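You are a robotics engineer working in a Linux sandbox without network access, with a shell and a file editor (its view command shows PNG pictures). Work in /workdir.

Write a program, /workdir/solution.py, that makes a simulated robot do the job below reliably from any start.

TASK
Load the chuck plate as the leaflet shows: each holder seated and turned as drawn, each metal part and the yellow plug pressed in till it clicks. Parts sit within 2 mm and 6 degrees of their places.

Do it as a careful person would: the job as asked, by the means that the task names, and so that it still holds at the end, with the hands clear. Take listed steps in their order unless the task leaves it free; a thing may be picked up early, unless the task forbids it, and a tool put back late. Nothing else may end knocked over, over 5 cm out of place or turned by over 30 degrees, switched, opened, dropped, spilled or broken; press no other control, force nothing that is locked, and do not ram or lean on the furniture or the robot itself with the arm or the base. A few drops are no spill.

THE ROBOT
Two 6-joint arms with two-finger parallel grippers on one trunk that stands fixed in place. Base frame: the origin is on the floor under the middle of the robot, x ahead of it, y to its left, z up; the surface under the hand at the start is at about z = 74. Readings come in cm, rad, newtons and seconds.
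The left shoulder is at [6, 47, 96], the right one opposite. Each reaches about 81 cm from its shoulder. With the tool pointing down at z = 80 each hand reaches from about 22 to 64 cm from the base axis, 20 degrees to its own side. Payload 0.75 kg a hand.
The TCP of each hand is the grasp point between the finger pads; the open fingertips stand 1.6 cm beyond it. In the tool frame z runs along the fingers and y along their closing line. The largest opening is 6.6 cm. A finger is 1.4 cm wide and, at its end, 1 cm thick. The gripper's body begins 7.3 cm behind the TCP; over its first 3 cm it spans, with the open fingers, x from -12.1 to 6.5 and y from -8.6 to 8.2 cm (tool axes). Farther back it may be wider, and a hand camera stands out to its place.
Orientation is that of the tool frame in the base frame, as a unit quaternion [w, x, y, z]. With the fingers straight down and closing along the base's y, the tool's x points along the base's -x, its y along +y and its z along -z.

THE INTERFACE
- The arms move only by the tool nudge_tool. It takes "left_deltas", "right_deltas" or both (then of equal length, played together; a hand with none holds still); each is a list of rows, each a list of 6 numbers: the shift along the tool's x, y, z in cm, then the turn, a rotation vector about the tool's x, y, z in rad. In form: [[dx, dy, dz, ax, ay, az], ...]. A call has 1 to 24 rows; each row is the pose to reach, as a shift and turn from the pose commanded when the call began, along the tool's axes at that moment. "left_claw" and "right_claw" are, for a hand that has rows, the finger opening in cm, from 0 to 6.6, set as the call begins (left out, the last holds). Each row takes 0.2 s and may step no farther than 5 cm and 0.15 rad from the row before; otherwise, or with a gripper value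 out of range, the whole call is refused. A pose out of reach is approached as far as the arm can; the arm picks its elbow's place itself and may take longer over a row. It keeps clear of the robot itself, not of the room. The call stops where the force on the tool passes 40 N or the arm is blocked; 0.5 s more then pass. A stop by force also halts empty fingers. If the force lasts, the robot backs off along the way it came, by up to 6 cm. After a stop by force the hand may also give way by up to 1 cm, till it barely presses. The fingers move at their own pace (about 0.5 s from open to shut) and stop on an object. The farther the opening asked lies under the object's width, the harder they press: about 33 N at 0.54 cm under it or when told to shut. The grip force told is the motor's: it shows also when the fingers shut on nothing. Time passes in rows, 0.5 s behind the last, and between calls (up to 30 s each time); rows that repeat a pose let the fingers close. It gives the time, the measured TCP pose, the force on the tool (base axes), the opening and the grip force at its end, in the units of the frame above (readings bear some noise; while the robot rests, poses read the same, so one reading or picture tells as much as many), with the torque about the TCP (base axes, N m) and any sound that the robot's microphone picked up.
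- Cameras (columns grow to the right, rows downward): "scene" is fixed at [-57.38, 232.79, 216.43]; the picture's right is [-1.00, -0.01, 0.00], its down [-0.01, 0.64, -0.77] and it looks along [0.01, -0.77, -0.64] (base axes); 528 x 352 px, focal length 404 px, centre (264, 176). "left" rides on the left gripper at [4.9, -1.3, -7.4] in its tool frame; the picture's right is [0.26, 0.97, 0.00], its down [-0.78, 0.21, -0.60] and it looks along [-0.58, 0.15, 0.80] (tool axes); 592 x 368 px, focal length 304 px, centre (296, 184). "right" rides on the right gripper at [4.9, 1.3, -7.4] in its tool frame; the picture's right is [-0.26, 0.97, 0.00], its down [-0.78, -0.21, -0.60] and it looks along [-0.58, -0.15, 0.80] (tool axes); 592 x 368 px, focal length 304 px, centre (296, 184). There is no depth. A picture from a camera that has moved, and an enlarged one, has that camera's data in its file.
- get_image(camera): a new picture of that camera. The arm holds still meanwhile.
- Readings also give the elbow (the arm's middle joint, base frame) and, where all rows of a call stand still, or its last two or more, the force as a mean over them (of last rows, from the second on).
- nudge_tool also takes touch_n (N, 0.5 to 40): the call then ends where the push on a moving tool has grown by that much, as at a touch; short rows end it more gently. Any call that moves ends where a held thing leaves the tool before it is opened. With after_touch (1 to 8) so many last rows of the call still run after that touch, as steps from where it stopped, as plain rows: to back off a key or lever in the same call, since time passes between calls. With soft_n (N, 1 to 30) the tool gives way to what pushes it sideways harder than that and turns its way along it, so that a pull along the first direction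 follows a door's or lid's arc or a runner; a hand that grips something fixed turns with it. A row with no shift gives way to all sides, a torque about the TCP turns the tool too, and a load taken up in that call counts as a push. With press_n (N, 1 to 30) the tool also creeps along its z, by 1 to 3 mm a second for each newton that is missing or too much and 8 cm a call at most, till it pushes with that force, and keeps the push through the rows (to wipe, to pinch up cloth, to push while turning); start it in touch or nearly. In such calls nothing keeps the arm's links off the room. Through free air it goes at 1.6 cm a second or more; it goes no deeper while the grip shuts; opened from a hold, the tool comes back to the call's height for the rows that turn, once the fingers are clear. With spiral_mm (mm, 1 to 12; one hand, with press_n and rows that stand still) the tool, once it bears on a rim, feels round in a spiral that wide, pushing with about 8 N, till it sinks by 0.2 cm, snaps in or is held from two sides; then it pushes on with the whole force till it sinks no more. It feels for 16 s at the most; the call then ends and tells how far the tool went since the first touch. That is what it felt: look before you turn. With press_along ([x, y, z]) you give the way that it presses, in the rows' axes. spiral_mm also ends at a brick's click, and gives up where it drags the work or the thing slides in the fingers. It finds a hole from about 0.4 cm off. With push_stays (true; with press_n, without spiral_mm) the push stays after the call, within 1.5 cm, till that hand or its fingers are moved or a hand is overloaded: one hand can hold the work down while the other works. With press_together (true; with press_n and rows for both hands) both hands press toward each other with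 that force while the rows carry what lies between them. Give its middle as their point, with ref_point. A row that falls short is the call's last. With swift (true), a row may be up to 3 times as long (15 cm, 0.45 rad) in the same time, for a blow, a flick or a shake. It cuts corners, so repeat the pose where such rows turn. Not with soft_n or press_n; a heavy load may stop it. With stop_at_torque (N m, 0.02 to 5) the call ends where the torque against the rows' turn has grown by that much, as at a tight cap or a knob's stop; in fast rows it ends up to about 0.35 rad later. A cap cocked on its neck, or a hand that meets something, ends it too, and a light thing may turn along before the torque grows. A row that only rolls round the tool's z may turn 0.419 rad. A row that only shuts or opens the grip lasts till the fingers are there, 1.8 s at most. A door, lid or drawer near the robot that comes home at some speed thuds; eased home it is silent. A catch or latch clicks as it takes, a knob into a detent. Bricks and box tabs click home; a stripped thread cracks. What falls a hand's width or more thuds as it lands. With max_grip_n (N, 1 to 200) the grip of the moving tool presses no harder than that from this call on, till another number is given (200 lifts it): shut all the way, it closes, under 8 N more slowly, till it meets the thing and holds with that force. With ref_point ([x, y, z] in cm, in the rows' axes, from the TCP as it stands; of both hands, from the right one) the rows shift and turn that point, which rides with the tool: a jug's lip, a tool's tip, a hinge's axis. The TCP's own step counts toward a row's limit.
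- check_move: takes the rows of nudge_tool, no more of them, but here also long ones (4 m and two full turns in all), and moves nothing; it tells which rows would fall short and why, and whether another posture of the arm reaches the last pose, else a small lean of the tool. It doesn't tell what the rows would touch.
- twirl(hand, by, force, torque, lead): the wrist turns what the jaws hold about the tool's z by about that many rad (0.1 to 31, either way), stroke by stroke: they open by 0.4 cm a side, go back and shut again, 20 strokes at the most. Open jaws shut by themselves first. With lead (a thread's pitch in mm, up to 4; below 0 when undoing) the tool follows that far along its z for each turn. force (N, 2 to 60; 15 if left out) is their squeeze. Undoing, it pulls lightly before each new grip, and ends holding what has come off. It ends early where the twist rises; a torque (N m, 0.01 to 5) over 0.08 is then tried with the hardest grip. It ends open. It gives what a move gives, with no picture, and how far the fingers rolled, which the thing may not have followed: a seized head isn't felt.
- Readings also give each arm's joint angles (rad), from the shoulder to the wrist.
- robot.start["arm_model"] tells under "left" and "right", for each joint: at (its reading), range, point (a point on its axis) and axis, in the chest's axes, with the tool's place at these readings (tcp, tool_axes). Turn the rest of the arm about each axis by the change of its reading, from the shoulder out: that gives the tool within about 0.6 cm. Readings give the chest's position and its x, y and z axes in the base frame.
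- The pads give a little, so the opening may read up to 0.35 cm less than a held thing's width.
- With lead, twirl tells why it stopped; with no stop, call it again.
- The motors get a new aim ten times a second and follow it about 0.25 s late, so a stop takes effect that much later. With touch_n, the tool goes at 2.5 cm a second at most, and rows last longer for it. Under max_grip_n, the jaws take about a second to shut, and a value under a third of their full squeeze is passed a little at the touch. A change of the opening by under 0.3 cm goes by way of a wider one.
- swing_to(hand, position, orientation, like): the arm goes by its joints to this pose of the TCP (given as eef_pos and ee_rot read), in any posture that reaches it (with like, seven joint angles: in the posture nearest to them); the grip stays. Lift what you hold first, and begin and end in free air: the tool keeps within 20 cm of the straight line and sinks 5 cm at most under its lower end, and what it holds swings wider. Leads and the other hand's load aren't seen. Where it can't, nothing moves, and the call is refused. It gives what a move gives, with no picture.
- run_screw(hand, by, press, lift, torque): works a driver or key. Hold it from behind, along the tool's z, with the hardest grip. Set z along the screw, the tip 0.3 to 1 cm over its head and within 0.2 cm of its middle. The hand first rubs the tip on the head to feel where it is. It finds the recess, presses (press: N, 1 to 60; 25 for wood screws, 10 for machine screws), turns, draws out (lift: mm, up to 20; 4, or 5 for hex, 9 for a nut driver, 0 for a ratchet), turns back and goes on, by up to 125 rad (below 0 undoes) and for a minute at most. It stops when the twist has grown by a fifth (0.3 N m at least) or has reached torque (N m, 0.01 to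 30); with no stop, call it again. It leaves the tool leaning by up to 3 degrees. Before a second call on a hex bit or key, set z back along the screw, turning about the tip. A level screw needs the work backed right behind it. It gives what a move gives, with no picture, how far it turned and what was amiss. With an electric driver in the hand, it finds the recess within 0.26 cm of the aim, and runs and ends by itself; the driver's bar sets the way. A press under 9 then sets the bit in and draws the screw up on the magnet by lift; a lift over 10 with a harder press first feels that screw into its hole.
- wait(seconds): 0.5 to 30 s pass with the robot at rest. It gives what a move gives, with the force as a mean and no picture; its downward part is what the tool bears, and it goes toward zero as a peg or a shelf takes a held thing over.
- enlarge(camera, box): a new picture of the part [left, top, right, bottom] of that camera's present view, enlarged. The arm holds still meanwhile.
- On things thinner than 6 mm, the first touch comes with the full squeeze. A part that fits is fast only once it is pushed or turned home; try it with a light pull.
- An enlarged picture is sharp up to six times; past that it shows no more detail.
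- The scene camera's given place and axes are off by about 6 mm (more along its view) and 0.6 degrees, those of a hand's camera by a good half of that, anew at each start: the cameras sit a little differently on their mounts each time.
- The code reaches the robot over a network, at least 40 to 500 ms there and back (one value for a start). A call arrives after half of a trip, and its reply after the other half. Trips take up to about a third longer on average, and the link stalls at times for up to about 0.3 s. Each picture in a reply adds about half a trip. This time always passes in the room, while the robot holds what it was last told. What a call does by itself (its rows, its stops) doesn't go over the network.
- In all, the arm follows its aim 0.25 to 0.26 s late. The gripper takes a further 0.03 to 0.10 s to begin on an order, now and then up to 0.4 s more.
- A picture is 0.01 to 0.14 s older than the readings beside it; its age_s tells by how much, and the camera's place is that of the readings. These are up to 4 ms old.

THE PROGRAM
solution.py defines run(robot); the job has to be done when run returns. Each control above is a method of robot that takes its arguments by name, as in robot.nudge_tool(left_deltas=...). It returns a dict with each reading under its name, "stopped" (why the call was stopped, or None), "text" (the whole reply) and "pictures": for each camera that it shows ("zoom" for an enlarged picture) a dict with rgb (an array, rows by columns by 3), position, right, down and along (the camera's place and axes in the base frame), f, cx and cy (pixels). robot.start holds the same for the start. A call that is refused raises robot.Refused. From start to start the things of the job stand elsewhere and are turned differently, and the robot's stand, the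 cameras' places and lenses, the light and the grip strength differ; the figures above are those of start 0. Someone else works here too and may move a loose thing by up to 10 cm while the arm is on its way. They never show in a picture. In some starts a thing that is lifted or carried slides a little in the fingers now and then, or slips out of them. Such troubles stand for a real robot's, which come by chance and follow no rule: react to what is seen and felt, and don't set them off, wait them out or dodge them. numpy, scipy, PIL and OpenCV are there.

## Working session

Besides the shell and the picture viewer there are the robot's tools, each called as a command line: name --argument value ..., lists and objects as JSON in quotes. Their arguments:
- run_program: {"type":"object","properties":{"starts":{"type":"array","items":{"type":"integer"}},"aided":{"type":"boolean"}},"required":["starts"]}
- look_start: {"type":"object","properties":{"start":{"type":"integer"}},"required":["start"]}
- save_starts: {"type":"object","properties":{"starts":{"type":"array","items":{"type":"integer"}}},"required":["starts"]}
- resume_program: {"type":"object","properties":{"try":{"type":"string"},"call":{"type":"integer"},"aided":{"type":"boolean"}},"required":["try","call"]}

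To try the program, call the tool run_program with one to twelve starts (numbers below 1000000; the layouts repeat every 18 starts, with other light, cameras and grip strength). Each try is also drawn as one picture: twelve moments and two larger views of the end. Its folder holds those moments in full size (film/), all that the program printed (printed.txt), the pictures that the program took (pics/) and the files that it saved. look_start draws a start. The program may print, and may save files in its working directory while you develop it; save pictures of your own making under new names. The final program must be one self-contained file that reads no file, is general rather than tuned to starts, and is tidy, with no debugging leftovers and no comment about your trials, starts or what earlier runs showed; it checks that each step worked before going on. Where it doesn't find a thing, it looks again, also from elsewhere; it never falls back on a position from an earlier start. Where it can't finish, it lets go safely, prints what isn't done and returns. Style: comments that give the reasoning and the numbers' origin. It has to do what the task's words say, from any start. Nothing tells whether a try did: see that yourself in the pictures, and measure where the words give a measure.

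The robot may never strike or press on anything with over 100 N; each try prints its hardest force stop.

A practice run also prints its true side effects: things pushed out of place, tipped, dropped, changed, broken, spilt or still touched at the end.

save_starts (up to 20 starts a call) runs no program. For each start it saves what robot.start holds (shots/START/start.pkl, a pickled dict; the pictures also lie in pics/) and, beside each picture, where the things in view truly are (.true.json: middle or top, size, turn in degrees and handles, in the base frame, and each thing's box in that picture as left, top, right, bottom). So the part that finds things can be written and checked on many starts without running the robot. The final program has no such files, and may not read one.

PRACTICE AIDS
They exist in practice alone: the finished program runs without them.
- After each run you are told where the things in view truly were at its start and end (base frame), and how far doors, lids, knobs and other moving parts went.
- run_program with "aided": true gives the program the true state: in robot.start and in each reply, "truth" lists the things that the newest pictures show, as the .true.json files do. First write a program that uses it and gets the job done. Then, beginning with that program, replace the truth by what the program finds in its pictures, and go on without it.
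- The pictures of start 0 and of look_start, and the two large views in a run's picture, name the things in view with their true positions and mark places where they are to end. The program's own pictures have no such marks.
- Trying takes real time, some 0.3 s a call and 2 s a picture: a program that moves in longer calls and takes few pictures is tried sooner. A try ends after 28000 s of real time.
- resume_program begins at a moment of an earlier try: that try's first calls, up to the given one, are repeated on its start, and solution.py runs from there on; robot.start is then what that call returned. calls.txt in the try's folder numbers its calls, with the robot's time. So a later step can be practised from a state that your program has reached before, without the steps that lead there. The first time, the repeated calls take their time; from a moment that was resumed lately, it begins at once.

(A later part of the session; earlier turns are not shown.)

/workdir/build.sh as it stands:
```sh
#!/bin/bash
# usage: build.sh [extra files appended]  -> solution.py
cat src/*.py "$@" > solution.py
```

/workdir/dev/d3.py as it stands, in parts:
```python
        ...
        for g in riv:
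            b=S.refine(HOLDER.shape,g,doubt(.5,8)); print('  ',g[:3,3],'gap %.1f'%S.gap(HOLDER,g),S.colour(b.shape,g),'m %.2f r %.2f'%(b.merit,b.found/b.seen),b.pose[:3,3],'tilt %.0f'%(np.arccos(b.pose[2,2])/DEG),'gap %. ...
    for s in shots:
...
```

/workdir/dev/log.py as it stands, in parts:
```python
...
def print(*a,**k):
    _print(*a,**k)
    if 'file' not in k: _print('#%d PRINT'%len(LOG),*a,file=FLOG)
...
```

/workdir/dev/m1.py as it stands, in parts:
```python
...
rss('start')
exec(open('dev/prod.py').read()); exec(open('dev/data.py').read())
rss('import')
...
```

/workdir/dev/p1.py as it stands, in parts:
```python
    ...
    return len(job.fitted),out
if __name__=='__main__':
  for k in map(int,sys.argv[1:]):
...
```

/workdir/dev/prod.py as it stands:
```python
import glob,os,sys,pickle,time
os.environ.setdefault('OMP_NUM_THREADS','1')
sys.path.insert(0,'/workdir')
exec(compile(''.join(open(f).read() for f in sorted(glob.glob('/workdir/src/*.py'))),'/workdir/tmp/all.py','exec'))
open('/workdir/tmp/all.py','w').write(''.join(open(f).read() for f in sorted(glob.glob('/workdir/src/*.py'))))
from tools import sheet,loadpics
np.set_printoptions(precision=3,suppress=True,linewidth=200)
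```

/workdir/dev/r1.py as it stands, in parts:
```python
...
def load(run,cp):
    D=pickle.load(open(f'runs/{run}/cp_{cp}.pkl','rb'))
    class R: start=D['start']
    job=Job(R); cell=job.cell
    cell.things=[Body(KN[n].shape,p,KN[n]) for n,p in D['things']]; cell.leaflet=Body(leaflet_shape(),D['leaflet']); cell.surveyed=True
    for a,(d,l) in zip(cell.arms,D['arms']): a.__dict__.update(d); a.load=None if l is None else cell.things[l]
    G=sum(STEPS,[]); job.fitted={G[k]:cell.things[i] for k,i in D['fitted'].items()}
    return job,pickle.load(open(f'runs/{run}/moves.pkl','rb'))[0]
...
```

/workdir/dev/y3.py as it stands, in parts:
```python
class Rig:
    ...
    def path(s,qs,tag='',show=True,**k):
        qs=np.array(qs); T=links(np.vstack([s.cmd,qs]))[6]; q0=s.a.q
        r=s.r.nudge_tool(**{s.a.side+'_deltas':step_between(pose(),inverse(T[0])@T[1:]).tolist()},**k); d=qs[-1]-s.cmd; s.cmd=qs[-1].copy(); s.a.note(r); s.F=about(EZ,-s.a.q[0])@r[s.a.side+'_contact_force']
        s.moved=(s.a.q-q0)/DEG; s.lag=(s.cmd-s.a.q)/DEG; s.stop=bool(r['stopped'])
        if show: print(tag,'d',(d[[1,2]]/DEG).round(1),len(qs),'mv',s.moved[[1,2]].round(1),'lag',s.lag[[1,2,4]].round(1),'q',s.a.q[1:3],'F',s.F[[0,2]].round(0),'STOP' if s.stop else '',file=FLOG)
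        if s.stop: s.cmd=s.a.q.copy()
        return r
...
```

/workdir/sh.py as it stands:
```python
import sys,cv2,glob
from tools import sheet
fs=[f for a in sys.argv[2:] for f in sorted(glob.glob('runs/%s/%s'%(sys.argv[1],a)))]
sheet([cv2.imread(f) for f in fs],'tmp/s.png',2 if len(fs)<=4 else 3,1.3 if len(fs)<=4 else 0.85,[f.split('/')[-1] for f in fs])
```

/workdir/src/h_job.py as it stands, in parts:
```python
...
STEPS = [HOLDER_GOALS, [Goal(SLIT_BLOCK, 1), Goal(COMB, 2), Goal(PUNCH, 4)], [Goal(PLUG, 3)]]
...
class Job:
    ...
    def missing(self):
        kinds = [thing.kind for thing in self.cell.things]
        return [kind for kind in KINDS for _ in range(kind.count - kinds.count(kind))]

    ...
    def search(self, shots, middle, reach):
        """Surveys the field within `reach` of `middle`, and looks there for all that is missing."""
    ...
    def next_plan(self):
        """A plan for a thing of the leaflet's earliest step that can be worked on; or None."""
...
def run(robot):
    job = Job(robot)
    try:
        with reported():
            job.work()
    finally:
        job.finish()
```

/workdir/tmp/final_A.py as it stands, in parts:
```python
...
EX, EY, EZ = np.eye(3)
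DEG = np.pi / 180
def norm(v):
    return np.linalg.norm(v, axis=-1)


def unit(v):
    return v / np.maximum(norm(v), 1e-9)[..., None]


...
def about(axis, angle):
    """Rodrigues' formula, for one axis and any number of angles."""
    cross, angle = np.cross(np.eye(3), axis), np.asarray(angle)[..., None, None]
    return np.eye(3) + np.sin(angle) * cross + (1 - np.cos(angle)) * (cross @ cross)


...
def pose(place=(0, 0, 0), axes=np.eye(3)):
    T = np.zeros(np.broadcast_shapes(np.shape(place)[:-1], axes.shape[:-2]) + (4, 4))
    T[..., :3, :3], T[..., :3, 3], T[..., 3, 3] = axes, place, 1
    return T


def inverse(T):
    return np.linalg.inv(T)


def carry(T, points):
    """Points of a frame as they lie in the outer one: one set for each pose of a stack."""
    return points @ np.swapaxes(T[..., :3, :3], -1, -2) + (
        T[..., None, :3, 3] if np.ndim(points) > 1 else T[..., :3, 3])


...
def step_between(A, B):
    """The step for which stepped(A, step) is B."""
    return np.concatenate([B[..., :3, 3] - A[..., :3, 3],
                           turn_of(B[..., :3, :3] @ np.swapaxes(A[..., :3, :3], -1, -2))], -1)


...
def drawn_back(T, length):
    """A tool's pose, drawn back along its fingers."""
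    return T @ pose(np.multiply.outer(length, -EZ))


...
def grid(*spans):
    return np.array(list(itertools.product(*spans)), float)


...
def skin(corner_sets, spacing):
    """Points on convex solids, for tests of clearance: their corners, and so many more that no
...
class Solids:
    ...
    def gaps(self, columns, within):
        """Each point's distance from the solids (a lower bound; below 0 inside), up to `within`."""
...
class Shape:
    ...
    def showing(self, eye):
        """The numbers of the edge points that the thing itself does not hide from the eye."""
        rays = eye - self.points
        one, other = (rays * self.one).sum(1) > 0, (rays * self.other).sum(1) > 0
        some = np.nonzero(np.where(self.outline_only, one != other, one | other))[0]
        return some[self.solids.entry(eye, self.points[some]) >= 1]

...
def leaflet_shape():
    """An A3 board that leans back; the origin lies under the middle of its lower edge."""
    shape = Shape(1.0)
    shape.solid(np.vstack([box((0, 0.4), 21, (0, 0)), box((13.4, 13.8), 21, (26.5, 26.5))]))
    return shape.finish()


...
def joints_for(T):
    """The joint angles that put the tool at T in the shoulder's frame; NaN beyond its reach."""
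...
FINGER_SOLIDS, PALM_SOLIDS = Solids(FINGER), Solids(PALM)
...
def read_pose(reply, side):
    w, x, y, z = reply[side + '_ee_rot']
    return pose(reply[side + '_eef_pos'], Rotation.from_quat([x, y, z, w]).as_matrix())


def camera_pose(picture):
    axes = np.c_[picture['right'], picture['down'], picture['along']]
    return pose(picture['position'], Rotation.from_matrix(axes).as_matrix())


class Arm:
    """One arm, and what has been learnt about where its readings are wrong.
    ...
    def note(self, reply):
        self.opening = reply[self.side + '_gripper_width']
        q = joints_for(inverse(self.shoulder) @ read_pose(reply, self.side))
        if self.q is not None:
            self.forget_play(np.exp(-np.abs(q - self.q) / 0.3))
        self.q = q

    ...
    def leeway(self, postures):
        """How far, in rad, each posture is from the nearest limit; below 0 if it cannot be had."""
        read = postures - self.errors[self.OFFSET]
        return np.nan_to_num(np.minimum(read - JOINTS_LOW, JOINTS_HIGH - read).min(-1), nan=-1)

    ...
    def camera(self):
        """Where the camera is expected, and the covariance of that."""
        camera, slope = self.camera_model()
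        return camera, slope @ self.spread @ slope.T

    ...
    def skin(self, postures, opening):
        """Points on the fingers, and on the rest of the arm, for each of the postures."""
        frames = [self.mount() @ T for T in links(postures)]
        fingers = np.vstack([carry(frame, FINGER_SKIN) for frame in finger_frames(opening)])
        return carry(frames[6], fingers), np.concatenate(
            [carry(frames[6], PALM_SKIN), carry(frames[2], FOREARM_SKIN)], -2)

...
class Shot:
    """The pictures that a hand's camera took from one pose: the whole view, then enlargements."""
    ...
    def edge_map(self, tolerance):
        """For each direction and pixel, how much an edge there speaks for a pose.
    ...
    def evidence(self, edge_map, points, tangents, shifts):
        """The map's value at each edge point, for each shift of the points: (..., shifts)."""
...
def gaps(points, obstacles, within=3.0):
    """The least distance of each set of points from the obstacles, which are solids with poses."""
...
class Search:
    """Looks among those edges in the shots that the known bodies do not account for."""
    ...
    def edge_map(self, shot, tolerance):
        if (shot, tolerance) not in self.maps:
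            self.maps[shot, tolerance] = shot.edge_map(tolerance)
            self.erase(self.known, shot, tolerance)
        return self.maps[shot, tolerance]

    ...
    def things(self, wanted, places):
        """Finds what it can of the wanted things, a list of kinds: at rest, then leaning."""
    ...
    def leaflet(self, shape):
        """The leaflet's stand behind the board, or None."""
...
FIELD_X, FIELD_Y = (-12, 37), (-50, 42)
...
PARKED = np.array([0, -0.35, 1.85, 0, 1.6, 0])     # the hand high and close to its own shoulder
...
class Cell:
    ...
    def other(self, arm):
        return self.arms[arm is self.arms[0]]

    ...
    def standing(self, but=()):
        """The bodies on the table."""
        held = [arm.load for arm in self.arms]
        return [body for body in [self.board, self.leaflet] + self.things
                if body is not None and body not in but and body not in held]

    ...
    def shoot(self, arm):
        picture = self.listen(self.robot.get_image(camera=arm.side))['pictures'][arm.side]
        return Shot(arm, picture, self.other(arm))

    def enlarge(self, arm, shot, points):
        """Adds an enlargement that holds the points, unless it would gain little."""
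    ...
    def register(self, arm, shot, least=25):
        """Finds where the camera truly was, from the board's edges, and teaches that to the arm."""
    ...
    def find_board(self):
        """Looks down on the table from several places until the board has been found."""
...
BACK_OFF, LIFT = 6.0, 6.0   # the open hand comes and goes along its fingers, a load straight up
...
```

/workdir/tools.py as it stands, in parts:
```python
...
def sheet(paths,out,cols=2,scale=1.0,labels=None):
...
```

```bash
cd /workdir && cat > dev/rp.py <<'EOF'
# replay the survey of a run from its saved pictures: rp.py RUNDIR COUNT [seed]
exec(open('dev/prod.py').read())
import json,types
def replay(run,count,seed=0,quiet=False):
    global RANDOM
    RANDOM=np.random.default_rng(seed)
    n=run.split('start')[-1]; start=pickle.load(open(f'shots/{n}/start.pkl','rb'))
    robot=types.SimpleNamespace(start=start); job=Job(robot); cell=job.cell
    fs=[f for f in sorted(glob.glob(run+'/pics/*.json')) if '/000_' not in f and ('left' in f[-12:] or 'right' in f[-12:])][:count]
    shots=[]
    for k,f in enumerate(fs):
        d=json.load(open(f)); d['rgb']=cv2.imread(f[:-5]+'.png')[:,:,::-1].copy(); arm=cell.arms['right' in f[-12:]]
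        T=camera_pose(d)@inverse(arm.seat); x,y,z,w=Rotation.from_matrix(T[:3,:3]).as_quat()
        arm.note({arm.side+'_gripper_width':6.6,arm.side+'_eef_pos':T[:3,3],arm.side+'_ee_rot':[w,x,y,z]})
        cell.other(arm).q=PARKED
        cell.shoot=lambda arm:Shot(arm,d,cell.other(arm)); cell.travel=lambda *a,**k:None
        if k==0: s=cell.find_board(); ok=True; e=s.pose
        else:
            s=cell.shoot(arm); e=s.pose; ok=cell.register(arm,s)
        b=cell.board; st=step_between(e,s.pose); s.ok=ok; s.name=f.split('/')[-1][:-5]
        if not quiet: print(s.name,ok,'%.2f %.0f'%(b.found/b.seen,b.seen),st[:3].round(2),(st[3:]/DEG).round(1),'base',inverse(arm.base)[:3,3].round(1),'off',(arm.errors[arm.OFFSET]/DEG).round(1))
        shots.append(s)
    return job,shots
if __name__=='__main__' and 'rp.py' in sys.argv[0]:
    job,shots=replay(sys.argv[1],int(sys.argv[2]),int(sys.argv[3]) if len(sys.argv)>3 else 0); cell=job.cell
    t=time.time(); cell.leaflet=Search(shots,cell.standing()).leaflet(leaflet_shape()); print('leaflet',cell.leaflet and cell.leaflet.pose[:3,3])
    F=Search(shots,cell.standing()).things(job.missing(),grid(np.arange(*FIELD_X),np.arange(*FIELD_Y),[0])); cell.things+=F
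    for b in F: print(b.kind.name,b.pose[:3,3].round(1),b.pose[2,2].round(2),'m %.2f r %.2f'%(b.merit,b.found/b.seen))
    print(time.time()-t); cell.surveyed=True; p=job.next_plan(); print(p and p.cost)
EOF
grep -m20 " reg \|UNREG\|STOCK" runs/040_start111/trace.txt
```

```text
#3 reg left 0.92 590.89 [-0.76 -1.81 0.01|1.7 -1.4 1.2]
#6 reg left 0.87 334.60 [0.30 0.88 -0.04|0.7 -0.4 -0.1]
#9 reg left 0.91 325.46 [-0.24 0.09 0.06|-0.4 -0.2 0.0]
#11 reg left 0.80 421.51 [0.24 0.10 0.01|0.1 0.1 0.1]
#13 reg left 0.90 132.67 [0.02 0.03 0.13|-0.1 0.1 -0.1]
#16 reg left 0.91 548.88 [-0.08 -0.14 0.06|0.2 0.0 -0.1]
#18 reg left 0.87 385.88 [0.07 -0.02 -0.14|-0.0 0.2 0.0]
#22 reg right 0.88 381.66 [0.86 0.66 -0.42|-1.3 -0.8 1.3]
#25 reg right 0.86 445.91 [0.24 0.03 0.01|-0.5 0.5 0.1]
#30 reg right 0.93 179.60 [-0.02 -0.10 0.09|-0.2 -0.3 0.0]
#32 reg right 0.89 548.13 [-0.24 -0.03 0.02|0.2 0.2 0.2]
#35 reg right 0.86 186.13 [-0.12 0.04 0.14|0.2 0.1 0.1]
#38 reg right 0.90 630.49 [0.11 -0.10 -0.09|0.1 0.2 -0.2]
#38 STOCK [('plug', 9.3, -23.6, 2.1, 1.0), ('comb', -6.8, -30.9, 3.3, 1.0), ('unch', 23.6, -25.2, 2.9, 1.0), ('lder', 22.8, 27.4, 4.0, 1.0), ('lder', 23.2, -8.6, 4.0, 1.0), ('lder', 11.8, 11.3, 5.3, 1.0), ('lock', 12.8, -12.4, 5.1, 1.0)] missing []
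#42 reg left 0.85 344.01 [-0.05 -0.06 -0.03|0.1 0.2 0.1]
#44 reg left 0.87 266.58 [0.01 -0.03 -0.00|0.1 -0.0 -0.1]
#49 reg left 0.87 173.24 [-0.02 -0.01 0.11|-0.0 -0.0 0.0]
#52 reg left 0.92 173.42 [-0.02 0.06 -0.08|-0.0 0.0 0.0]
#54 reg left 0.93 195.29 [-0.01 -0.01 0.01|0.0 0.0 0.1]
#67 reg left 0.92 201.71 [-0.02 -0.00 0.01|-0.0 -0.0 0.0]
```

```bash
cd /workdir && python dev/rp.py runs/039_start111 25
```

```text
004_left True 0.64 687 [0. 0. 0.] [0. 0. 0.] base [36.1  5.  75. ] off [-0.1 -0.  -0.   2.   0.5 -1.6]
008_left False 0.47 329 [0. 0. 0.] [0. 0. 0.] base [36.1  5.  75. ] off [-0.1 -0.  -0.   2.   0.5 -1.6]
012_left True 0.77 266 [-0.17  0.08  0.48] [ 0.6 -0.3 -0.3] base [36.   4.8 74.8] off [-0.1 -0.2  0.6  2.1  0.  -1.9]
019_left True 0.84 118 [ 0.67  0.6  -0.08] [1.1 0.5 0.6] base [35.7  4.7 74.8] off [-0.1 -0.3  0.7  2.   0.4 -1.4]
026_left False 0.40 447 [0. 0. 0.] [0. 0. 0.] base [35.7  4.7 74.8] off [-0.1 -0.3  0.7  2.   0.4 -1.4]
029_left False 0.56 422 [0. 0. 0.] [0. 0. 0.] base [35.7  4.7 74.8] off [-0.1 -0.3  0.7  2.   0.4 -1.4]
032_left True 0.65 231 [-0.15  0.47 -0.31] [-0.7  0.3  0.4] base [36.1  4.1 74.5] off [-0.1  0.7 -0.3  2.   0.4 -1.7]
038_right True 0.91 128 [ 0.73  9.79 -1.02] [-1.8 -1.2  1.3] base [38.6 -4.7 74.6] off [ 0.4  0.3  0.   0.8 -3.6 -0.9]
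040_right True 0.86 427 [-0.69  0.07  0.21] [-0.   1.3 -0.2] base [36.7 -5.1 74.7] off [ 0.2  0.1 -0.  -1.  -1.8 -0.8]
043_right True 0.88 380 [ 0.14  0.4  -0.21] [ 0.1  0.9 -0.4] base [36.1 -5.4 75. ] off [ 0.1  0.5 -0.1 -0.8 -1.2 -0.8]
046_right True 0.88 319 [-0.15 -0.09 -0.55] [-0.1  0.9  0.1] base [36.1 -5.2 75. ] off [ 0.1  0.2 -0.1 -0.7 -0.8 -0.9]
050_right True 0.90 212 [-0.   -0.07  0.17] [-0.4  0.   0. ] base [36.1 -5.2 75.2] off [ 0.1  0.1 -0.1 -0.9 -0.7 -0.8]
054_right True 0.93 540 [ 0.36 -0.1   0.06] [ 0.2  0.5 -0.1] base [36.  -5.1 75.1] off [ 0.1 -0.4 -0.  -0.7 -0.8 -0.9]
061_left False 0.42 518 [0. 0. 0.] [0. 0. 0.] base [36.1  4.1 74.5] off [-0.1  0.7 -0.3  2.   0.4 -1.7]
064_left True 0.61 603 [-0.21 -0.21  0.04] [ 0.  -0.2 -0.1] base [36.2  4.2 74.5] off [-0.1  0.4 -0.2  2.1  0.4 -1.6]
068_left False 0.54 631 [0. 0. 0.] [0. 0. 0.] base [36.2  4.2 74.5] off [-0.1  0.4 -0.2  2.1  0.4 -1.6]
070_left False 0.51 573 [0. 0. 0.] [0. 0. 0.] base [36.2  4.2 74.5] off [-0.1  0.4 -0.2  2.1  0.4 -1.6]
073_left True 0.78 462 [ 0.15 -0.06 -0.1 ] [ 0.1 -0.1 -0.1] base [36.2  4.2 74.5] off [-0.1  0.6 -0.3  2.1  0.3 -1.6]
078_left False 0.35 489 [0. 0. 0.] [0. 0. 0.] base [36.2  4.2 74.5] off [-0.1  0.6 -0.3  2.1  0.3 -1.6]
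084_right True 0.78 339 [-0.08  0.05 -0.02] [-0.1  0.   0.4] base [36.1 -5.1 75.2] off [ 0.1 -0.4 -0.  -0.7 -0.7 -1. ]
088_right True 0.91 602 [ 0.02  0.14 -0.01] [-0.1 -0.1 -0.3] base [36.1 -5.1 75.2] off [ 0.1 -0.2 -0.1 -0.7 -0.7 -0.9]
090_right True 0.88 240 [ 0.01  0.08 -0.11] [-0.2 -0.2 -0. ] base [36.1 -5.1 75.3] off [ 0.1 -0.2 -0.1 -0.8 -0.6 -0.9]
093_right True 0.91 620 [0.01 0.01 0.02] [ 0.1  0.  -0.2] base [36.1 -5.1 75.3] off [ 0.1 -0.2 -0.1 -0.8 -0.6 -0.9]
095_right True 0.86 269 [ 0.08 -0.06 -0.02] [ 0.1  0.1 -0.1] base [36.1 -5.1 75.3] off [ 0.1 -0.2 -0.1 -0.7 -0.6 -0.9]
098_right True 0.90 464 [-0.01  0.01 -0.03] [-0.1  0.1  0.1] base [36.1 -5.1 75.3] off [ 0.1 -0.2 -0.1 -0.8 -0.6 -0.9]
leaflet [31.255  4.454 -0.857]
321.07288646698
None
```

```bash
cd /workdir && for d in runs/0[34]*; do [ -f $d/trace.txt ] && grep -m1 " reg " $d/trace.txt | awk '{printf "%s/%d ",$4,$5}'; done; echo; cat runs/03[5-8]*/trace.txt | grep " reg " | awk '{print int($4*20)/20, ($5>150)}' | sort -n | uniq -c; echo UNREG; cat runs/03[5-8]*/trace.txt | grep "UNREG" | awk '{print int($4*10)/10, ($5>60)}' | sort -n | uniq -c; ls -d runs/*/pics | wc -l; ls shots | tr '\n' ' '
```

```text
2/0 2/0 2/0 2/0 2/0 2/0 2/0 2/0 2/0 2/0 2/0 2/0 2/0 2/0 2/0 2/0 2/0 2/0 2/0 2/0 2/0 2/0 2/0 2/0 2/0 2/0 2/0 2/0 2/0 2/0 2/0 2/0 2/0 2/0 0.88/720 0.94/651 0.92/706 0.84/587 0.96/646 0.95/588 0.89/519 0.92/577 0.93/638 0.91/593 0.84/703 0.93/712 0.97/586 0.95/639 0.87/581 0.90/540 0.94/553 0.93/648 0.85/680 0.87/648 0.90/533 0.85/705 0.92/590 
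    498 0 0
      9 0.6 0
      9 0.6 1
     15 0.65 0
     12 0.65 1
     43 0.7 0
     17 0.7 1
     71 0.75 0
     64 0.75 1
    158 0.8 0
    117 0.8 1
    208 0.85 0
    209 0.85 1
    234 0.9 0
    203 0.9 1
    168 0.95 0
     32 0.95 1
     21 1 0
     54 2 0
     25 12 0
UNREG
      2 0 0
      1 0.2 0
      1 0.3 0
      4 0.4 0
      2 0.5 0
      5 0.6 0
      7 0.7 0
     38 0.8 0
     71 0.9 0
    117 1 0
57
0 1 10 11 111 12 13 14 15 16 17 2 3 4 5 6 7 8 9 
```

```bash
cd /workdir && cp -r src tmp/src_bak7 && cat > dev/fb.py <<'EOF'
# shares of the true board pose and its aliases in the first pictures of runs
exec(open('dev/prod.py').read())
import json,types
for run in sys.argv[1:]:
    n=int(run.split('start')[-1]); start=pickle.load(open(f'shots/{n%18}/start.pkl','rb'))
    fs=[f for f in sorted(glob.glob(run+'/pics/*_left.json')) if '/000_' not in f]
    if not fs: continue
    f=fs[0]; d=json.load(open(f)); d['rgb']=cv2.imread(f[:-5]+'.png')[:,:,::-1].copy()
    def fresh():
        cell=Cell(types.SimpleNamespace(start=start)); arm=cell.arms[0]
        T=camera_pose(d)@inverse(arm.seat); x,y,z,w=Rotation.from_matrix(T[:3,:3]).as_quat()
        arm.note({'left_gripper_width':6.6,'left_eef_pos':T[:3,3],'left_ee_rot':[w,x,y,z]}); cell.arms[1].q=PARKED
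        return cell,arm
    cell,arm=fresh(); shape=cell.board.shape; shot=Shot(arm,d,cell.other(arm)); base=arm.guess
    some=shape.showing(np.array([-3.0,0,45])); some=RANDOM.choice(some,200,p=shape.lengths[some]/shape.lengths[some].sum())
    shifts=grid(range(25,56),range(-35,36),[0]); guesses,edge_map=[],shot.edge_map(5)
    for axes in about(EZ,np.arange(0,360,3)*DEG):
        merits=shot.evidence(edge_map,shape.points[some]@axes.T,shape.tangents[some]@axes.T,shifts).mean(0)
        guesses.append((merits.max(),pose(shifts[merits.argmax()],axes)))
    guesses.sort(key=lambda p:-p[0]); out=[]
    for g in [guesses[0][1]@pose(EY*k) for k in (0,9,-9)]:
        cell,arm=fresh(); arm.guess=inverse(g)@base; shot.pose,shot.covariance=arm.camera(); shot.others=[]; e=shot.pose
        ok=cell.register(arm,shot,least=150); out.append('%s%.2f y%.0f d%.1f'%('*' if ok else ' ',cell.board.found/cell.board.seen,inverse(arm.base)[1,3],norm((shot.pose-e)[:3,3])))
    print(run[5:],' '.join('%.2f@%d,%d'%(m,*g[:2,3]) for m,g in guesses[:3]),'|',' |'.join(out),flush=True)
EOF
time python dev/fb.py runs/03[7-9]* 2>&1 | cut -c1-140; python - <<'EOF'
import cv2,glob
from tools import sheet
fs=sorted(glob.glob('runs/039_start109/pics/*_right.png')+glob.glob('runs/039_start109/pics/*_left.png'))
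print([f.split('/')[-1][:-4] for f in fs[-22:]])
fs=fs[-20:-2]
sheet([cv2.rotate(cv2.imread(f),cv2.ROTATE_180) for f in fs],'tmp/s.png',5,0.62,[f.split('/')[-1] for f in fs])
EOF
```

```text
037_start100 0.14@40,-6 0.13@40,-6 0.13@41,-7 | *0.92 y-9 d3.3 |*0.91 y-9 d12.0 |*0.92 y-9 d6.2
037_start102 0.18@37,5 0.17@37,-4 0.15@38,-4 | *0.71 y-3 d8.6 |*0.65 y4 d10.0 |*0.93 y-5 d2.1
037_start106 0.18@36,-7 0.17@36,-7 0.14@37,-7 | *0.91 y-10 d2.7 |*0.65 y-1 d2.8 |*0.91 y-10 d6.4
037_start94 0.19@38,17 0.16@38,17 0.14@38,17 | *0.84 y14 d4.0 |*0.76 y15 d11.4 |*0.65 y5 d4.1
037_start96 0.21@39,9 0.20@39,9 0.12@39,9 | *0.93 y10 d1.9 |*0.75 y19 d1.8 |*0.93 y10 d9.7
037_start98 0.17@38,-6 0.16@38,3 0.15@39,-6 | *0.97 y-5 d3.0 |*0.89 y-4 d8.3 |*0.87 y-7 d9.2
037_start99 0.14@36,-4 0.14@37,-3 0.14@36,-4 | *0.95 y0 d3.8 |*0.95 y0 d5.5 |*0.88 y-9 d3.8
038_start101 0.20@35,-6 0.17@35,-6 0.16@35,-6 | *0.87 y-5 d1.0 |*0.87 y-5 d8.3 |*0.76 y-14 d1.2
038_start103 0.16@34,-10 0.15@35,-10 0.12@35,-1 | *0.90 y-9 d1.7 |*0.90 y-9 d9.0 |*0.90 y-10 d9.3
038_start104 0.17@33,-6 0.15@33,-6 0.12@55,21 | *0.93 y-4 d3.2 |*0.94 y-4 d8.1 |*0.81 y-5 d10.0
038_start107 0.15@36,-3 0.14@36,-3 0.12@37,-4 | *0.93 y-6 d2.6 |*0.69 y-4 d10.0 |*0.93 y-6 d6.7
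038_start90 0.21@36,4 0.17@35,4 0.16@36,4 | *0.85 y4 d1.2 |*0.85 y5 d8.4 |*0.85 y4 d9.6
038_start95 0.19@37,-4 0.14@38,-4 0.13@37,-4 | *0.87 y-5 d1.6 |*0.87 y-5 d9.9 |*0.87 y-5 d8.3
038_start97 0.19@33,-7 0.15@33,-7 0.13@33,-7 | *0.90 y-3 d4.6 |*0.90 y-3 d6.7 |*0.76 y-12 d4.6
039_start108 0.28@35,4 0.22@35,4 0.20@35,4 | *0.90 y5 d0.7 |*0.90 y5 d8.3 |*0.74 y-4 d1.0
039_start109 0.17@39,6 0.14@39,5 0.12@41,6 | *0.86 y4 d4.7 |*0.62 y13 d4.8 |*0.85 y4 d8.0
039_start110 0.19@38,0 0.17@38,1 0.14@39,0 | *0.90 y-0 d2.4 |*0.90 y0 d9.2 |*0.83 y-1 d8.8
039_start111 0.19@35,-6 0.16@35,-6 0.15@34,-6 | *0.92 y-4 d1.9 |*0.92 y-4 d7.2 |*0.89 y-4 d10.6
039_start112 0.21@38,17 0.19@38,17 0.17@38,16 | *0.89 y14 d4.2 |*0.68 y22 d4.5 |*0.90 y14 d7.0
039_start113 0.13@37,-3 0.13@37,-4 0.11@38,-4 | *0.88 y-5 d2.4 |*0.88 y-5 d10.9 |*0.89 y-5 d7.5
039_start114 0.22@39,9 0.20@39,9 0.15@40,9 | *0.95 y11 d2.5 |*0.76 y20 d2.5 |*0.89 y10 d10.1
['291_left', '301_left', '305_left', '309_right', '311_right', '315_right', '322_right', '324_right', '338_right', '347_right', '351_right', '359_left', '361_left', '373_left', '383_left', '387_left', '391_left', '393_left', '401_left', '406_left', '408_left', '413_right']
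real	1m25.753s
user	1m25.287s
sys	0m0.224s
```

View /workdir/tmp/s.png

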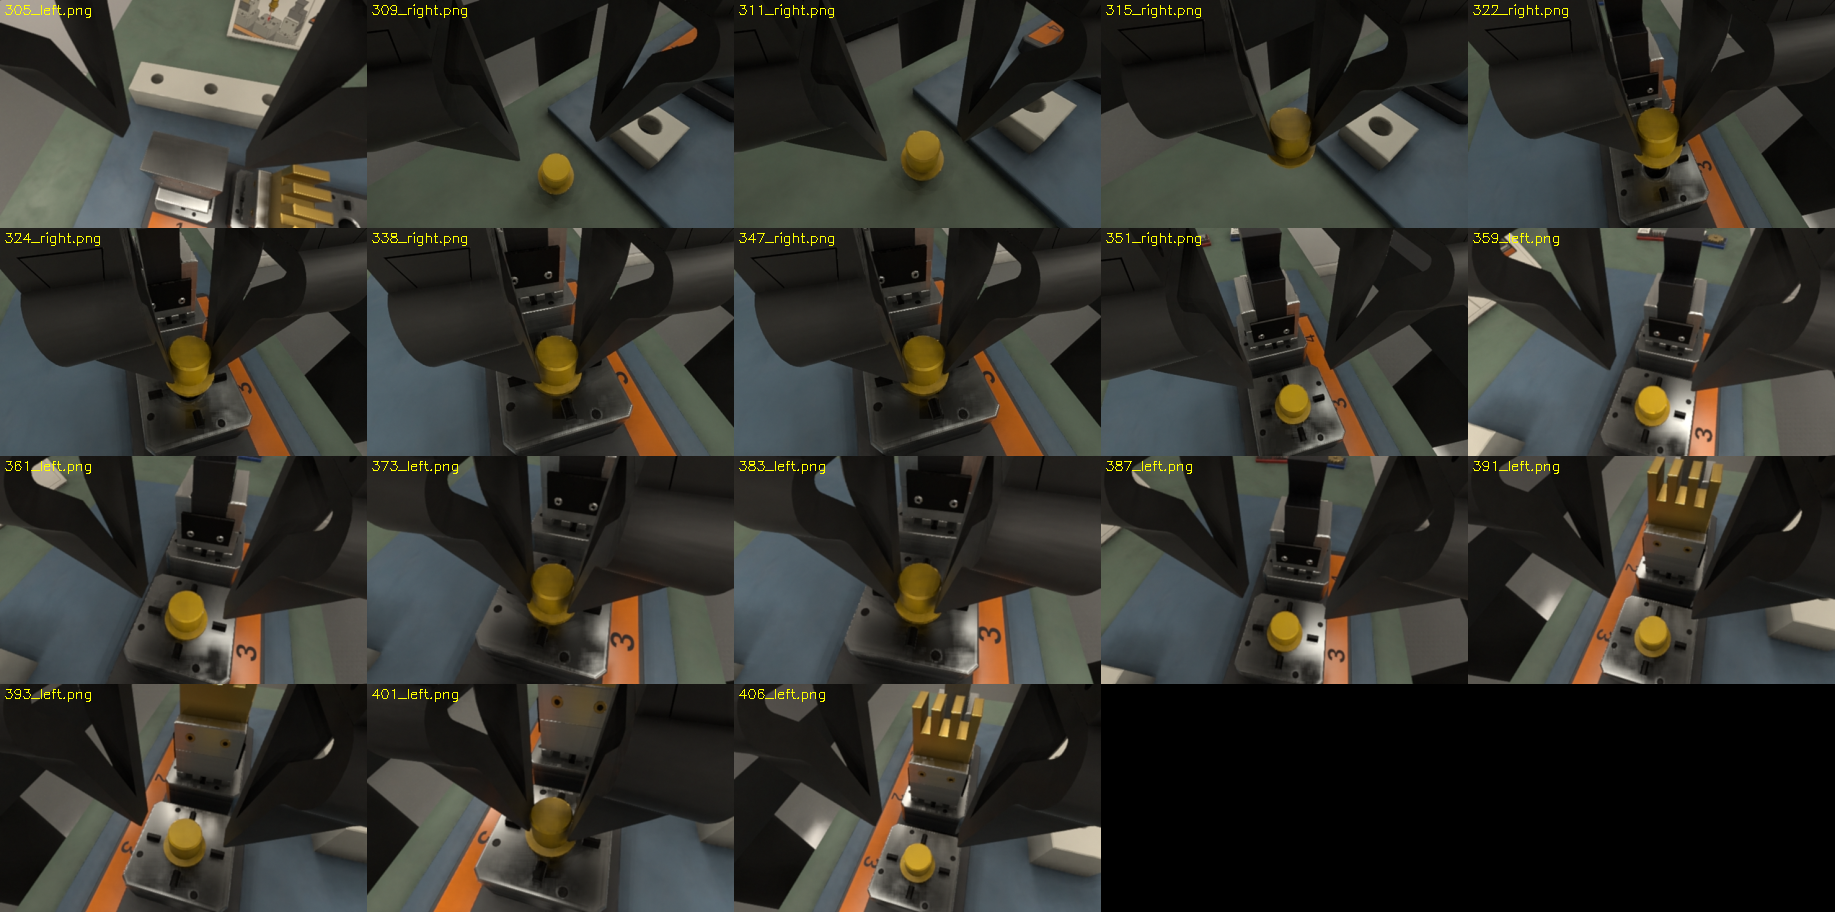

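```bash
cd /workdir && cat > dev/pl.py <<'EOF'
exec(open('dev/prod.py').read())
import re
for run in sys.argv[1:]:
    if not os.path.exists(run+'/trace.txt'): continue
    L=open(run+'/trace.txt').read().split('\n'); idx=[k for k,l in enumerate(L) if 'PLAN plug' in l and 'HELD' not in l]
    if not idx: continue
    tail=L[idx[-1]:]; cp=[l for l in tail if 'CHECKPOINT' in l]
    if not cp: continue
    side=re.search(r'\[([lr])',tail[0]).group(1); D=pickle.load(open(run+'/cp_%s.pkl'%cp[0].split()[0][1:],'rb'))
    a=Arm.__new__(Arm); a.__dict__.update(D['arms'][side=='r'][0]); T=drawn_back(a.tool,-BACK_OFF)
    sinks=[(l.split()[2],re.findall(r'-?\d+\.\d+',l.split('[')[1])[2]) for l in tail if ' sink ' in l]
    # clearance of the punch and the comb from the palm at the goal
    g=[float(gaps(carry(inverse(T)@G.pose,skin(G.kind.shape.pieces,0.3)),[(PALM_SOLIDS,pose())])) for G in STEPS[1][1:]]
    print(run[5:].ljust(13),side,'cam az %4.0f'%(np.arctan2(T[1,0],T[0,0])/DEG),'z',T[:2,2].round(2),'gap comb %.1f punch %.1f'%tuple(g),'last',sinks[-1],'fails',sum('plug has not' in l for l in L))
EOF
python dev/pl.py runs/03[3-9]* runs/040*; python sh.py 037_start98 'v35*load*' 'v36*' 'v37*load*' 'v38*'
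```

```text
033_start24   r cam az    1 z [0.65 0.  ] gap comb 0.6 punch 1.3 last ('12', '-0.01') fails 0
033_start34   r cam az   90 z [ 0.02 -0.  ] gap comb 1.1 punch 0.9 last ('12', '-0.06') fails 0
033_start45   r cam az   90 z [ 0.02 -0.  ] gap comb 1.0 punch 1.0 last ('16', '-0.12') fails 0
033_start48   r cam az  179 z [ 0.67 -0.  ] gap comb 0.3 punch 1.3 last ('16', '-0.16') fails 0
034_start57   r cam az  146 z [0.03 0.01] gap comb 0.6 punch 0.3 last ('12', '-0.15') fails 0
034_start69   r cam az   90 z [-0.   -0.01] gap comb 1.2 punch 1.1 last ('20', '-0.15') fails 0
034_start71   r cam az  -59 z [ 0.09 -0.15] gap comb 0.5 punch 1.3 last ('12', '-0.06') fails 0
035_start72   r cam az   90 z [0.01 0.  ] gap comb 1.2 punch 1.1 last ('12', '-0.14') fails 0
035_start76   l cam az -120 z [-0.07 -0.18] gap comb 0.3 punch 1.6 last ('8', '0.03') fails 0
035_start77   r cam az   90 z [-0.03 -0.01] gap comb 1.3 punch 1.4 last ('16', '-0.05') fails 0
035_start79   r cam az   88 z [0.01 0.  ] gap comb 1.0 punch 0.9 last ('16', '-0.16') fails 0
035_start82   r cam az   91 z [-0.    0.01] gap comb 0.9 punch 1.0 last ('16', '-0.12') fails 0
035_start86   r cam az   90 z [-0.   -0.01] gap comb 1.2 punch 1.0 last ('12', '-0.06') fails 0
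036_start73   r cam az   90 z [-0.01 -0.01] gap comb 1.2 punch 1.0 last ('16', '-0.17') fails 0
036_start74   r cam az  180 z [0.68 0.01] gap comb 0.3 punch 1.1 last ('20', '-0.21') fails 0
036_start78   r cam az  179 z [0.79 0.02] gap comb 1.4 punch 2.1 last ('12', '-0.17') fails 0
036_start80   r cam az  179 z [0.64 0.02] gap comb 0.0 punch 0.9 last ('16', '-0.19') fails 0
036_start81   r cam az   92 z [ 0.01 -0.  ] gap comb 1.0 punch 1.2 last ('16', '-0.05') fails 0
036_start83   r cam az   92 z [-0.01 -0.02] gap comb 1.1 punch 0.6 last ('16', '-0.14') fails 0
036_start85   r cam az   90 z [-0.   -0.01] gap comb 1.1 punch 0.9 last ('8', '-0.07') fails 0
037_start100  r cam az   90 z [ 0.01 -0.01] gap comb 1.1 punch 0.9 last ('24', '-0.21') fails 0
037_start102  r cam az  179 z [ 0.66 -0.01] gap comb 0.3 punch 1.3 last ('16', '-0.22') fails 0
037_start106  r cam az   88 z [ 0.01 -0.01] gap comb 1.0 punch 0.8 last ('20', '-0.18') fails 0
037_start94   r cam az -180 z [0.67 0.02] gap comb 0.7 punch 1.1 last ('16', '-0.26') fails 0
037_start96   r cam az    0 z [ 0.61 -0.01] gap comb 0.3 punch 0.8 last ('4', '0.23') fails 0
037_start98   r cam az   90 z [0. 0.] gap comb 1.2 punch 0.9 last ('8', '-0.00') fails 1
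037_start99   r cam az   90 z [ 0.   -0.01] gap comb 1.1 punch 1.0 last ('16', '-0.07') fails 0
038_start101  r cam az   90 z [-0.01 -0.01] gap comb 1.2 punch 0.8 last ('12', '-0.12') fails 0
038_start103  r cam az   94 z [0.02 0.01] gap comb 0.6 punch 0.7 last ('12', '-0.08') fails 0
038_start104  r cam az   90 z [0.02 0.  ] gap comb 1.1 punch 1.0 last ('12', '-0.11') fails 0
038_start107  r cam az  -59 z [ 0.08 -0.17] gap comb 0.2 punch 1.4 last ('12', '-0.00') fails 0
038_start90   r cam az   95 z [-0.  0.] gap comb 1.0 punch 0.9 last ('12', '-0.12') fails 0
038_start95   r cam az   90 z [ 0.01 -0.01] gap comb 1.3 punch 0.8 last ('12', '-0.12') fails 0
038_start97   r cam az   90 z [-0.01  0.  ] gap comb 1.1 punch 0.9 last ('16', '-0.10') fails 0
040_start109  r cam az   90 z [ 0.03 -0.  ] gap comb 1.1 punch 1.0 last ('16', '-0.12') fails 0
040_start111  r cam az   90 z [-0.03 -0.01] gap comb 1.3 punch 1.0 last ('16', '-0.14') fails 0
```

View /workdir/tmp/s.png

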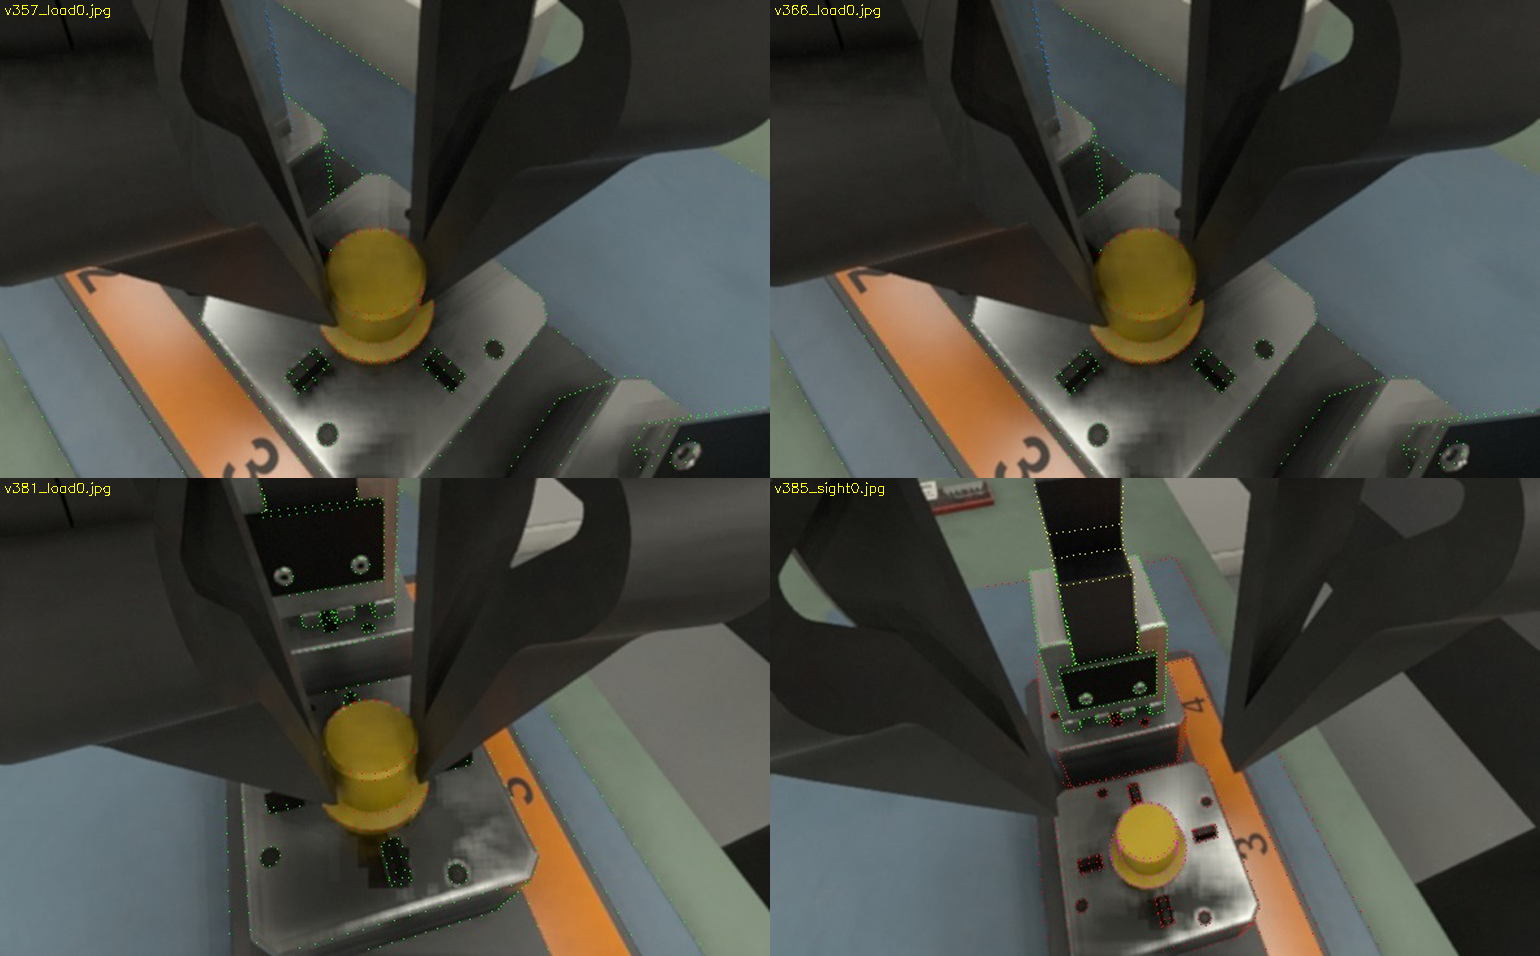

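```bash
cd /workdir && sed -n 275,335p runs/039_start109/calls.txt | awk '{printf "%s:%s%s ",$1,$2,($4=="get_image"?"*":"")}'; echo; ls runs/039_start109/pics/*.png | wc -l; grep -c "get_image\|enlarge" runs/039_start109/calls.txt; grep "get_image\|enlarge" runs/039_start109/calls.txt | tail -20 | awk '{printf "%s ",$1}'; echo; cat runs/039_start109/pics/338_right.json; echo; cat runs/039_start109/pics/347_right.json
```

```text
275:667.3 276:667.5* 277:672.5 278:676.9 279:681.4 280:685.8 281:689.4 282:689.7* 283:692.2 284:692.5* 285:694.5 286:696.7 287:698.5 288:700.3 289:701.6 290:702.8 291:704.0 292:705.2 293:706.5 294:707.7 295:708.9 296:710.1 297:710.4* 298:713.1 299:714.4 300:715.6 301:716.9 302:718.2 303:719.5 304:720.7 305:722.0 306:722.2* 307:723.8 308:725.4 309:728.8 310:729.1* 311:733.3 312:736.5 313:739.7 314:743.0 315:746.3 316:748.0 317:748.2* 318:751.2 319:751.5* 320:754.0 321:755.8 322:759.2 323:760.5 324:761.7 325:762.9 326:764.1 327:765.3 328:766.5 329:767.8 330:769.0 331:769.3* 332:774.1 333:775.3 334:776.5 335:777.8 
88
85
266 270 272 276 282 284 297 306 310 317 319 331 340 344 348 350 358 362 364 369 
{"position": [37.71, 5.34, 90.15], "right": [0.967, -0.2534, -0.0251], "down": [-0.1913, -0.7881, 0.5851], "along": [-0.1681, -0.561, -0.8106], "f": 304.0, "cx": 296.0, "cy": 184.0, "age_s": 0.046}
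{"position": [37.7, 5.24, 90.19], "right": [0.9666, -0.2552, -0.025], "down": [-0.1948, -0.794, 0.5759], "along": [-0.1668, -0.5517, -0.8171], "f": 304.0, "cx": 296.0, "cy": 184.0, "age_s": 0.046}
```

```bash
cd /workdir && cat > tmp/probe.py <<'EOF'
import pickle
def run(robot):
    r=robot.start; print({k:r[k] for k in r if k.startswith('right_')})
    st=pickle.load(open('/workdir/shots/1/start.pkl','rb')); arm=Arm(type('R',(),dict(start=st)),'left')
    best=None
    for ex,ey,ez in itertools.product((20,24,28,48,52,56),(10,16,22,28),(96,100,104)):
        eye=np.array([ex,ey,ez],float); a=unit(np.array([36.5,-3,88])-eye)
        if abs(ex-36.5)<11: continue
        for roll in np.arange(0,360,30):
            x=unit(np.cross(a,EZ)); R=np.c_[x,np.cross(a,x),a]@about(EZ,roll*DEG)@about(EX,-12*DEG)
            T=pose(eye,R)@inverse(arm.seat); q=joints_for(inverse(arm.shoulder)@T)
            if np.isnan(q).any() or arm.leeway(q)<0.1: continue
            pts=np.vstack([p+75*EZ for p in arm.skin(q,6.6)])
            if pts[:,2].min()<88 or pts[:,0].max()>63 or pts[:,0].min()<5 or norm((pts-[36.5,0,0])[:,:2]).min()<13 or norm(pts-[36.5,18.5,93]).min()<7: continue
            s=abs(a[0])-abs(a[2])
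            if best is None or s>best[0]: best=s,T,eye
    print(best[0],best[2]); T=best[1]; x,y,z,w=Rotation.from_matrix(T[:3,:3]).as_quat()
    robot.swing_to(hand='left',position=(T[:3,3]+8*EZ).tolist(),orientation=[w,x,y,z]); r=robot.swing_to(hand='left',position=T[:3,3].tolist(),orientation=[w,x,y,z])
    robot.get_image(camera='left'); robot.enlarge(camera='left',box=[150,20,450,230])
    for k in range(4):
        r=robot.nudge_tool(right_deltas=[[0,0,.25,0,0,0],[0,0,.5,0,0,0],[0,0,.5,0,0,0]])
        print(r['right_eef_pos'],r['right_contact_force'],r['right_moment'],r['stopped'],[l for l in r['text'].split('\n') if 'heard' in l])
        if r['stopped']: break
    robot.enlarge(camera='left',box=[150,20,450,230])
EOF
./build.sh tmp/probe.py
```

```text
(no output)
```

resume_program --try "039_start109" --call 296

```text
start 109: the program ran to its end; ended at 715 s after 8 calls; force stops 1, the hardest at 41 N; side effects: load plug is still touched; picture: runs/042_start109/film.png
truly, at the start (base frame, cm): sprung holder middle [57.8, 14.2, 79.0], turned -4.0 degrees; sprung holder middle [58.9, 5.7, 79.0], turned 56.0 degrees; sprung holder middle [60.6, 28.7, 79.0], turned -107.0 degrees; slit block middle [61.2, -21.1, 79.1], turned 143.0 degrees; brass comb middle [52.2, -21.5, 78.3], turned -108.0 degrees; dovetail punch middle [47.0, -5.7, 78.8], turned 74.0 degrees; blanking plug middle [33.8, -31.4, 76.0], turned -38.0 degrees; chuck plate middle [35.7, 5.0, 77.9], turned -90.0 degrees; chuck kit board middle [42.0, 3.0, 76.9], turned -90.0 degrees
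truly, at the end (base frame, cm): sprung holder middle [36.5, 18.5, 80.8], turned 0.0 degrees; sprung holder middle [36.5, -8.5, 80.8], turned 0.0 degrees; sprung holder middle [36.5, 9.5, 80.8], turned -90.0 degrees; slit block middle [36.5, 18.5, 88.5], turned 0.0 degrees; brass comb middle [36.5, 9.5, 86.7], turned -90.0 degrees; dovetail punch middle [36.5, -8.5, 87.2], turned 0.0 degrees; blanking plug middle [36.5, 0.5, 80.4], turned 75.0 degrees; chuck plate middle [35.7, 5.0, 77.9], turned -90.0 degrees; chuck kit board middle [42.0, 3.0, 76.9], turned -90.0 degrees; chuck plate leaflet middle [78.4, -3.8, 87.3], turned -94.0 degrees
truly, parts that move: brown mailer left inner wall turns from 90 (shut) to 0 (open) degrees: 0 at the start, 0 to 0 on the way, 0 at the end; brown mailer left wall top turns from 90 (shut) to 0 (open) degrees: 0 at the start, 0 to 0 on the way, 0 at the end; brown mailer left front ear turns from 90 (shut) to 0 (open) degrees: -0 at the start, -0 to -0 on the way, -0 at the end; brown mailer left outer wall turns from 90 (shut) to 0 (open) degrees: -0 at the start, -0 to -0 on the way, -0 at the end; brown mailer left back ear turns from 90 (shut) to 0 (open) degrees: 0 at the start, 0 to 0 on the way, 0 at the end; brown mailer front wall turns from 90 (shut) to 0 (open) degrees: -0 at the start, -0 to -0 on the way, -0 at the end
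{'right_eef_pos': [36.3, 0.69, 82.61], 'right_ee_rot': [-0.015, 0.708, 0.706, 0.0], 'right_contact_force': [-5.1, -7.6, 28.4], 'right_moment': [0.12, 0.25, -0.06], 'right_gripper_width': 2.0, 'right_grip_force': 32.3, 'right_joint angles': [0.995, 0.902, 0.0, 0.915, 0.031, 1.316, 2.56], 'right_elbow': [21.07, -24.06, 109.93]}
0.4052588181859576 [56. 16. 96.]
[36.3, 0.69, 82.61] [-2.3, -1.7, 33.5] [-0.18, 0.51, -0.03] None []
[36.31, 0.7, 82.6] [-1.2, -1.5, 39.6] [-0.42, 0.74, -0.03] None []
[36.31, 0.67, 82.65] [-4.8, -8.2, 0.7] [0.1, -0.17, 0.03] stopped in row 2 (right hand): the force on the tool passed its limit at 41 N (the readings are from after the stop); the commanded pose is now the measured one []
```

```bash
cd /workdir && ls runs/042_start109/pics; cat runs/042_start109/calls.txt | tail -12; python sh.py 042_start109 'pics/*left.png' 'pics/*zoom.png' 'pics/*right.png'
```

```text
341_left.json
341_left.png
342_zoom.json
342_zoom.png
346_zoom.json
346_zoom.png
293 700.9 s nudge_tool
294 702.1 s nudge_tool
295 703.3 s nudge_tool
296 704.5 s nudge_tool
297 708.3 s swing_to
298 709.8 s swing_to
299 710.1 s get_image
300 710.6 s enlarge
301 712.1 s nudge_tool
302 713.5 s nudge_tool
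303 714.7 s nudge_tool
304 715.0 s enlarge
```

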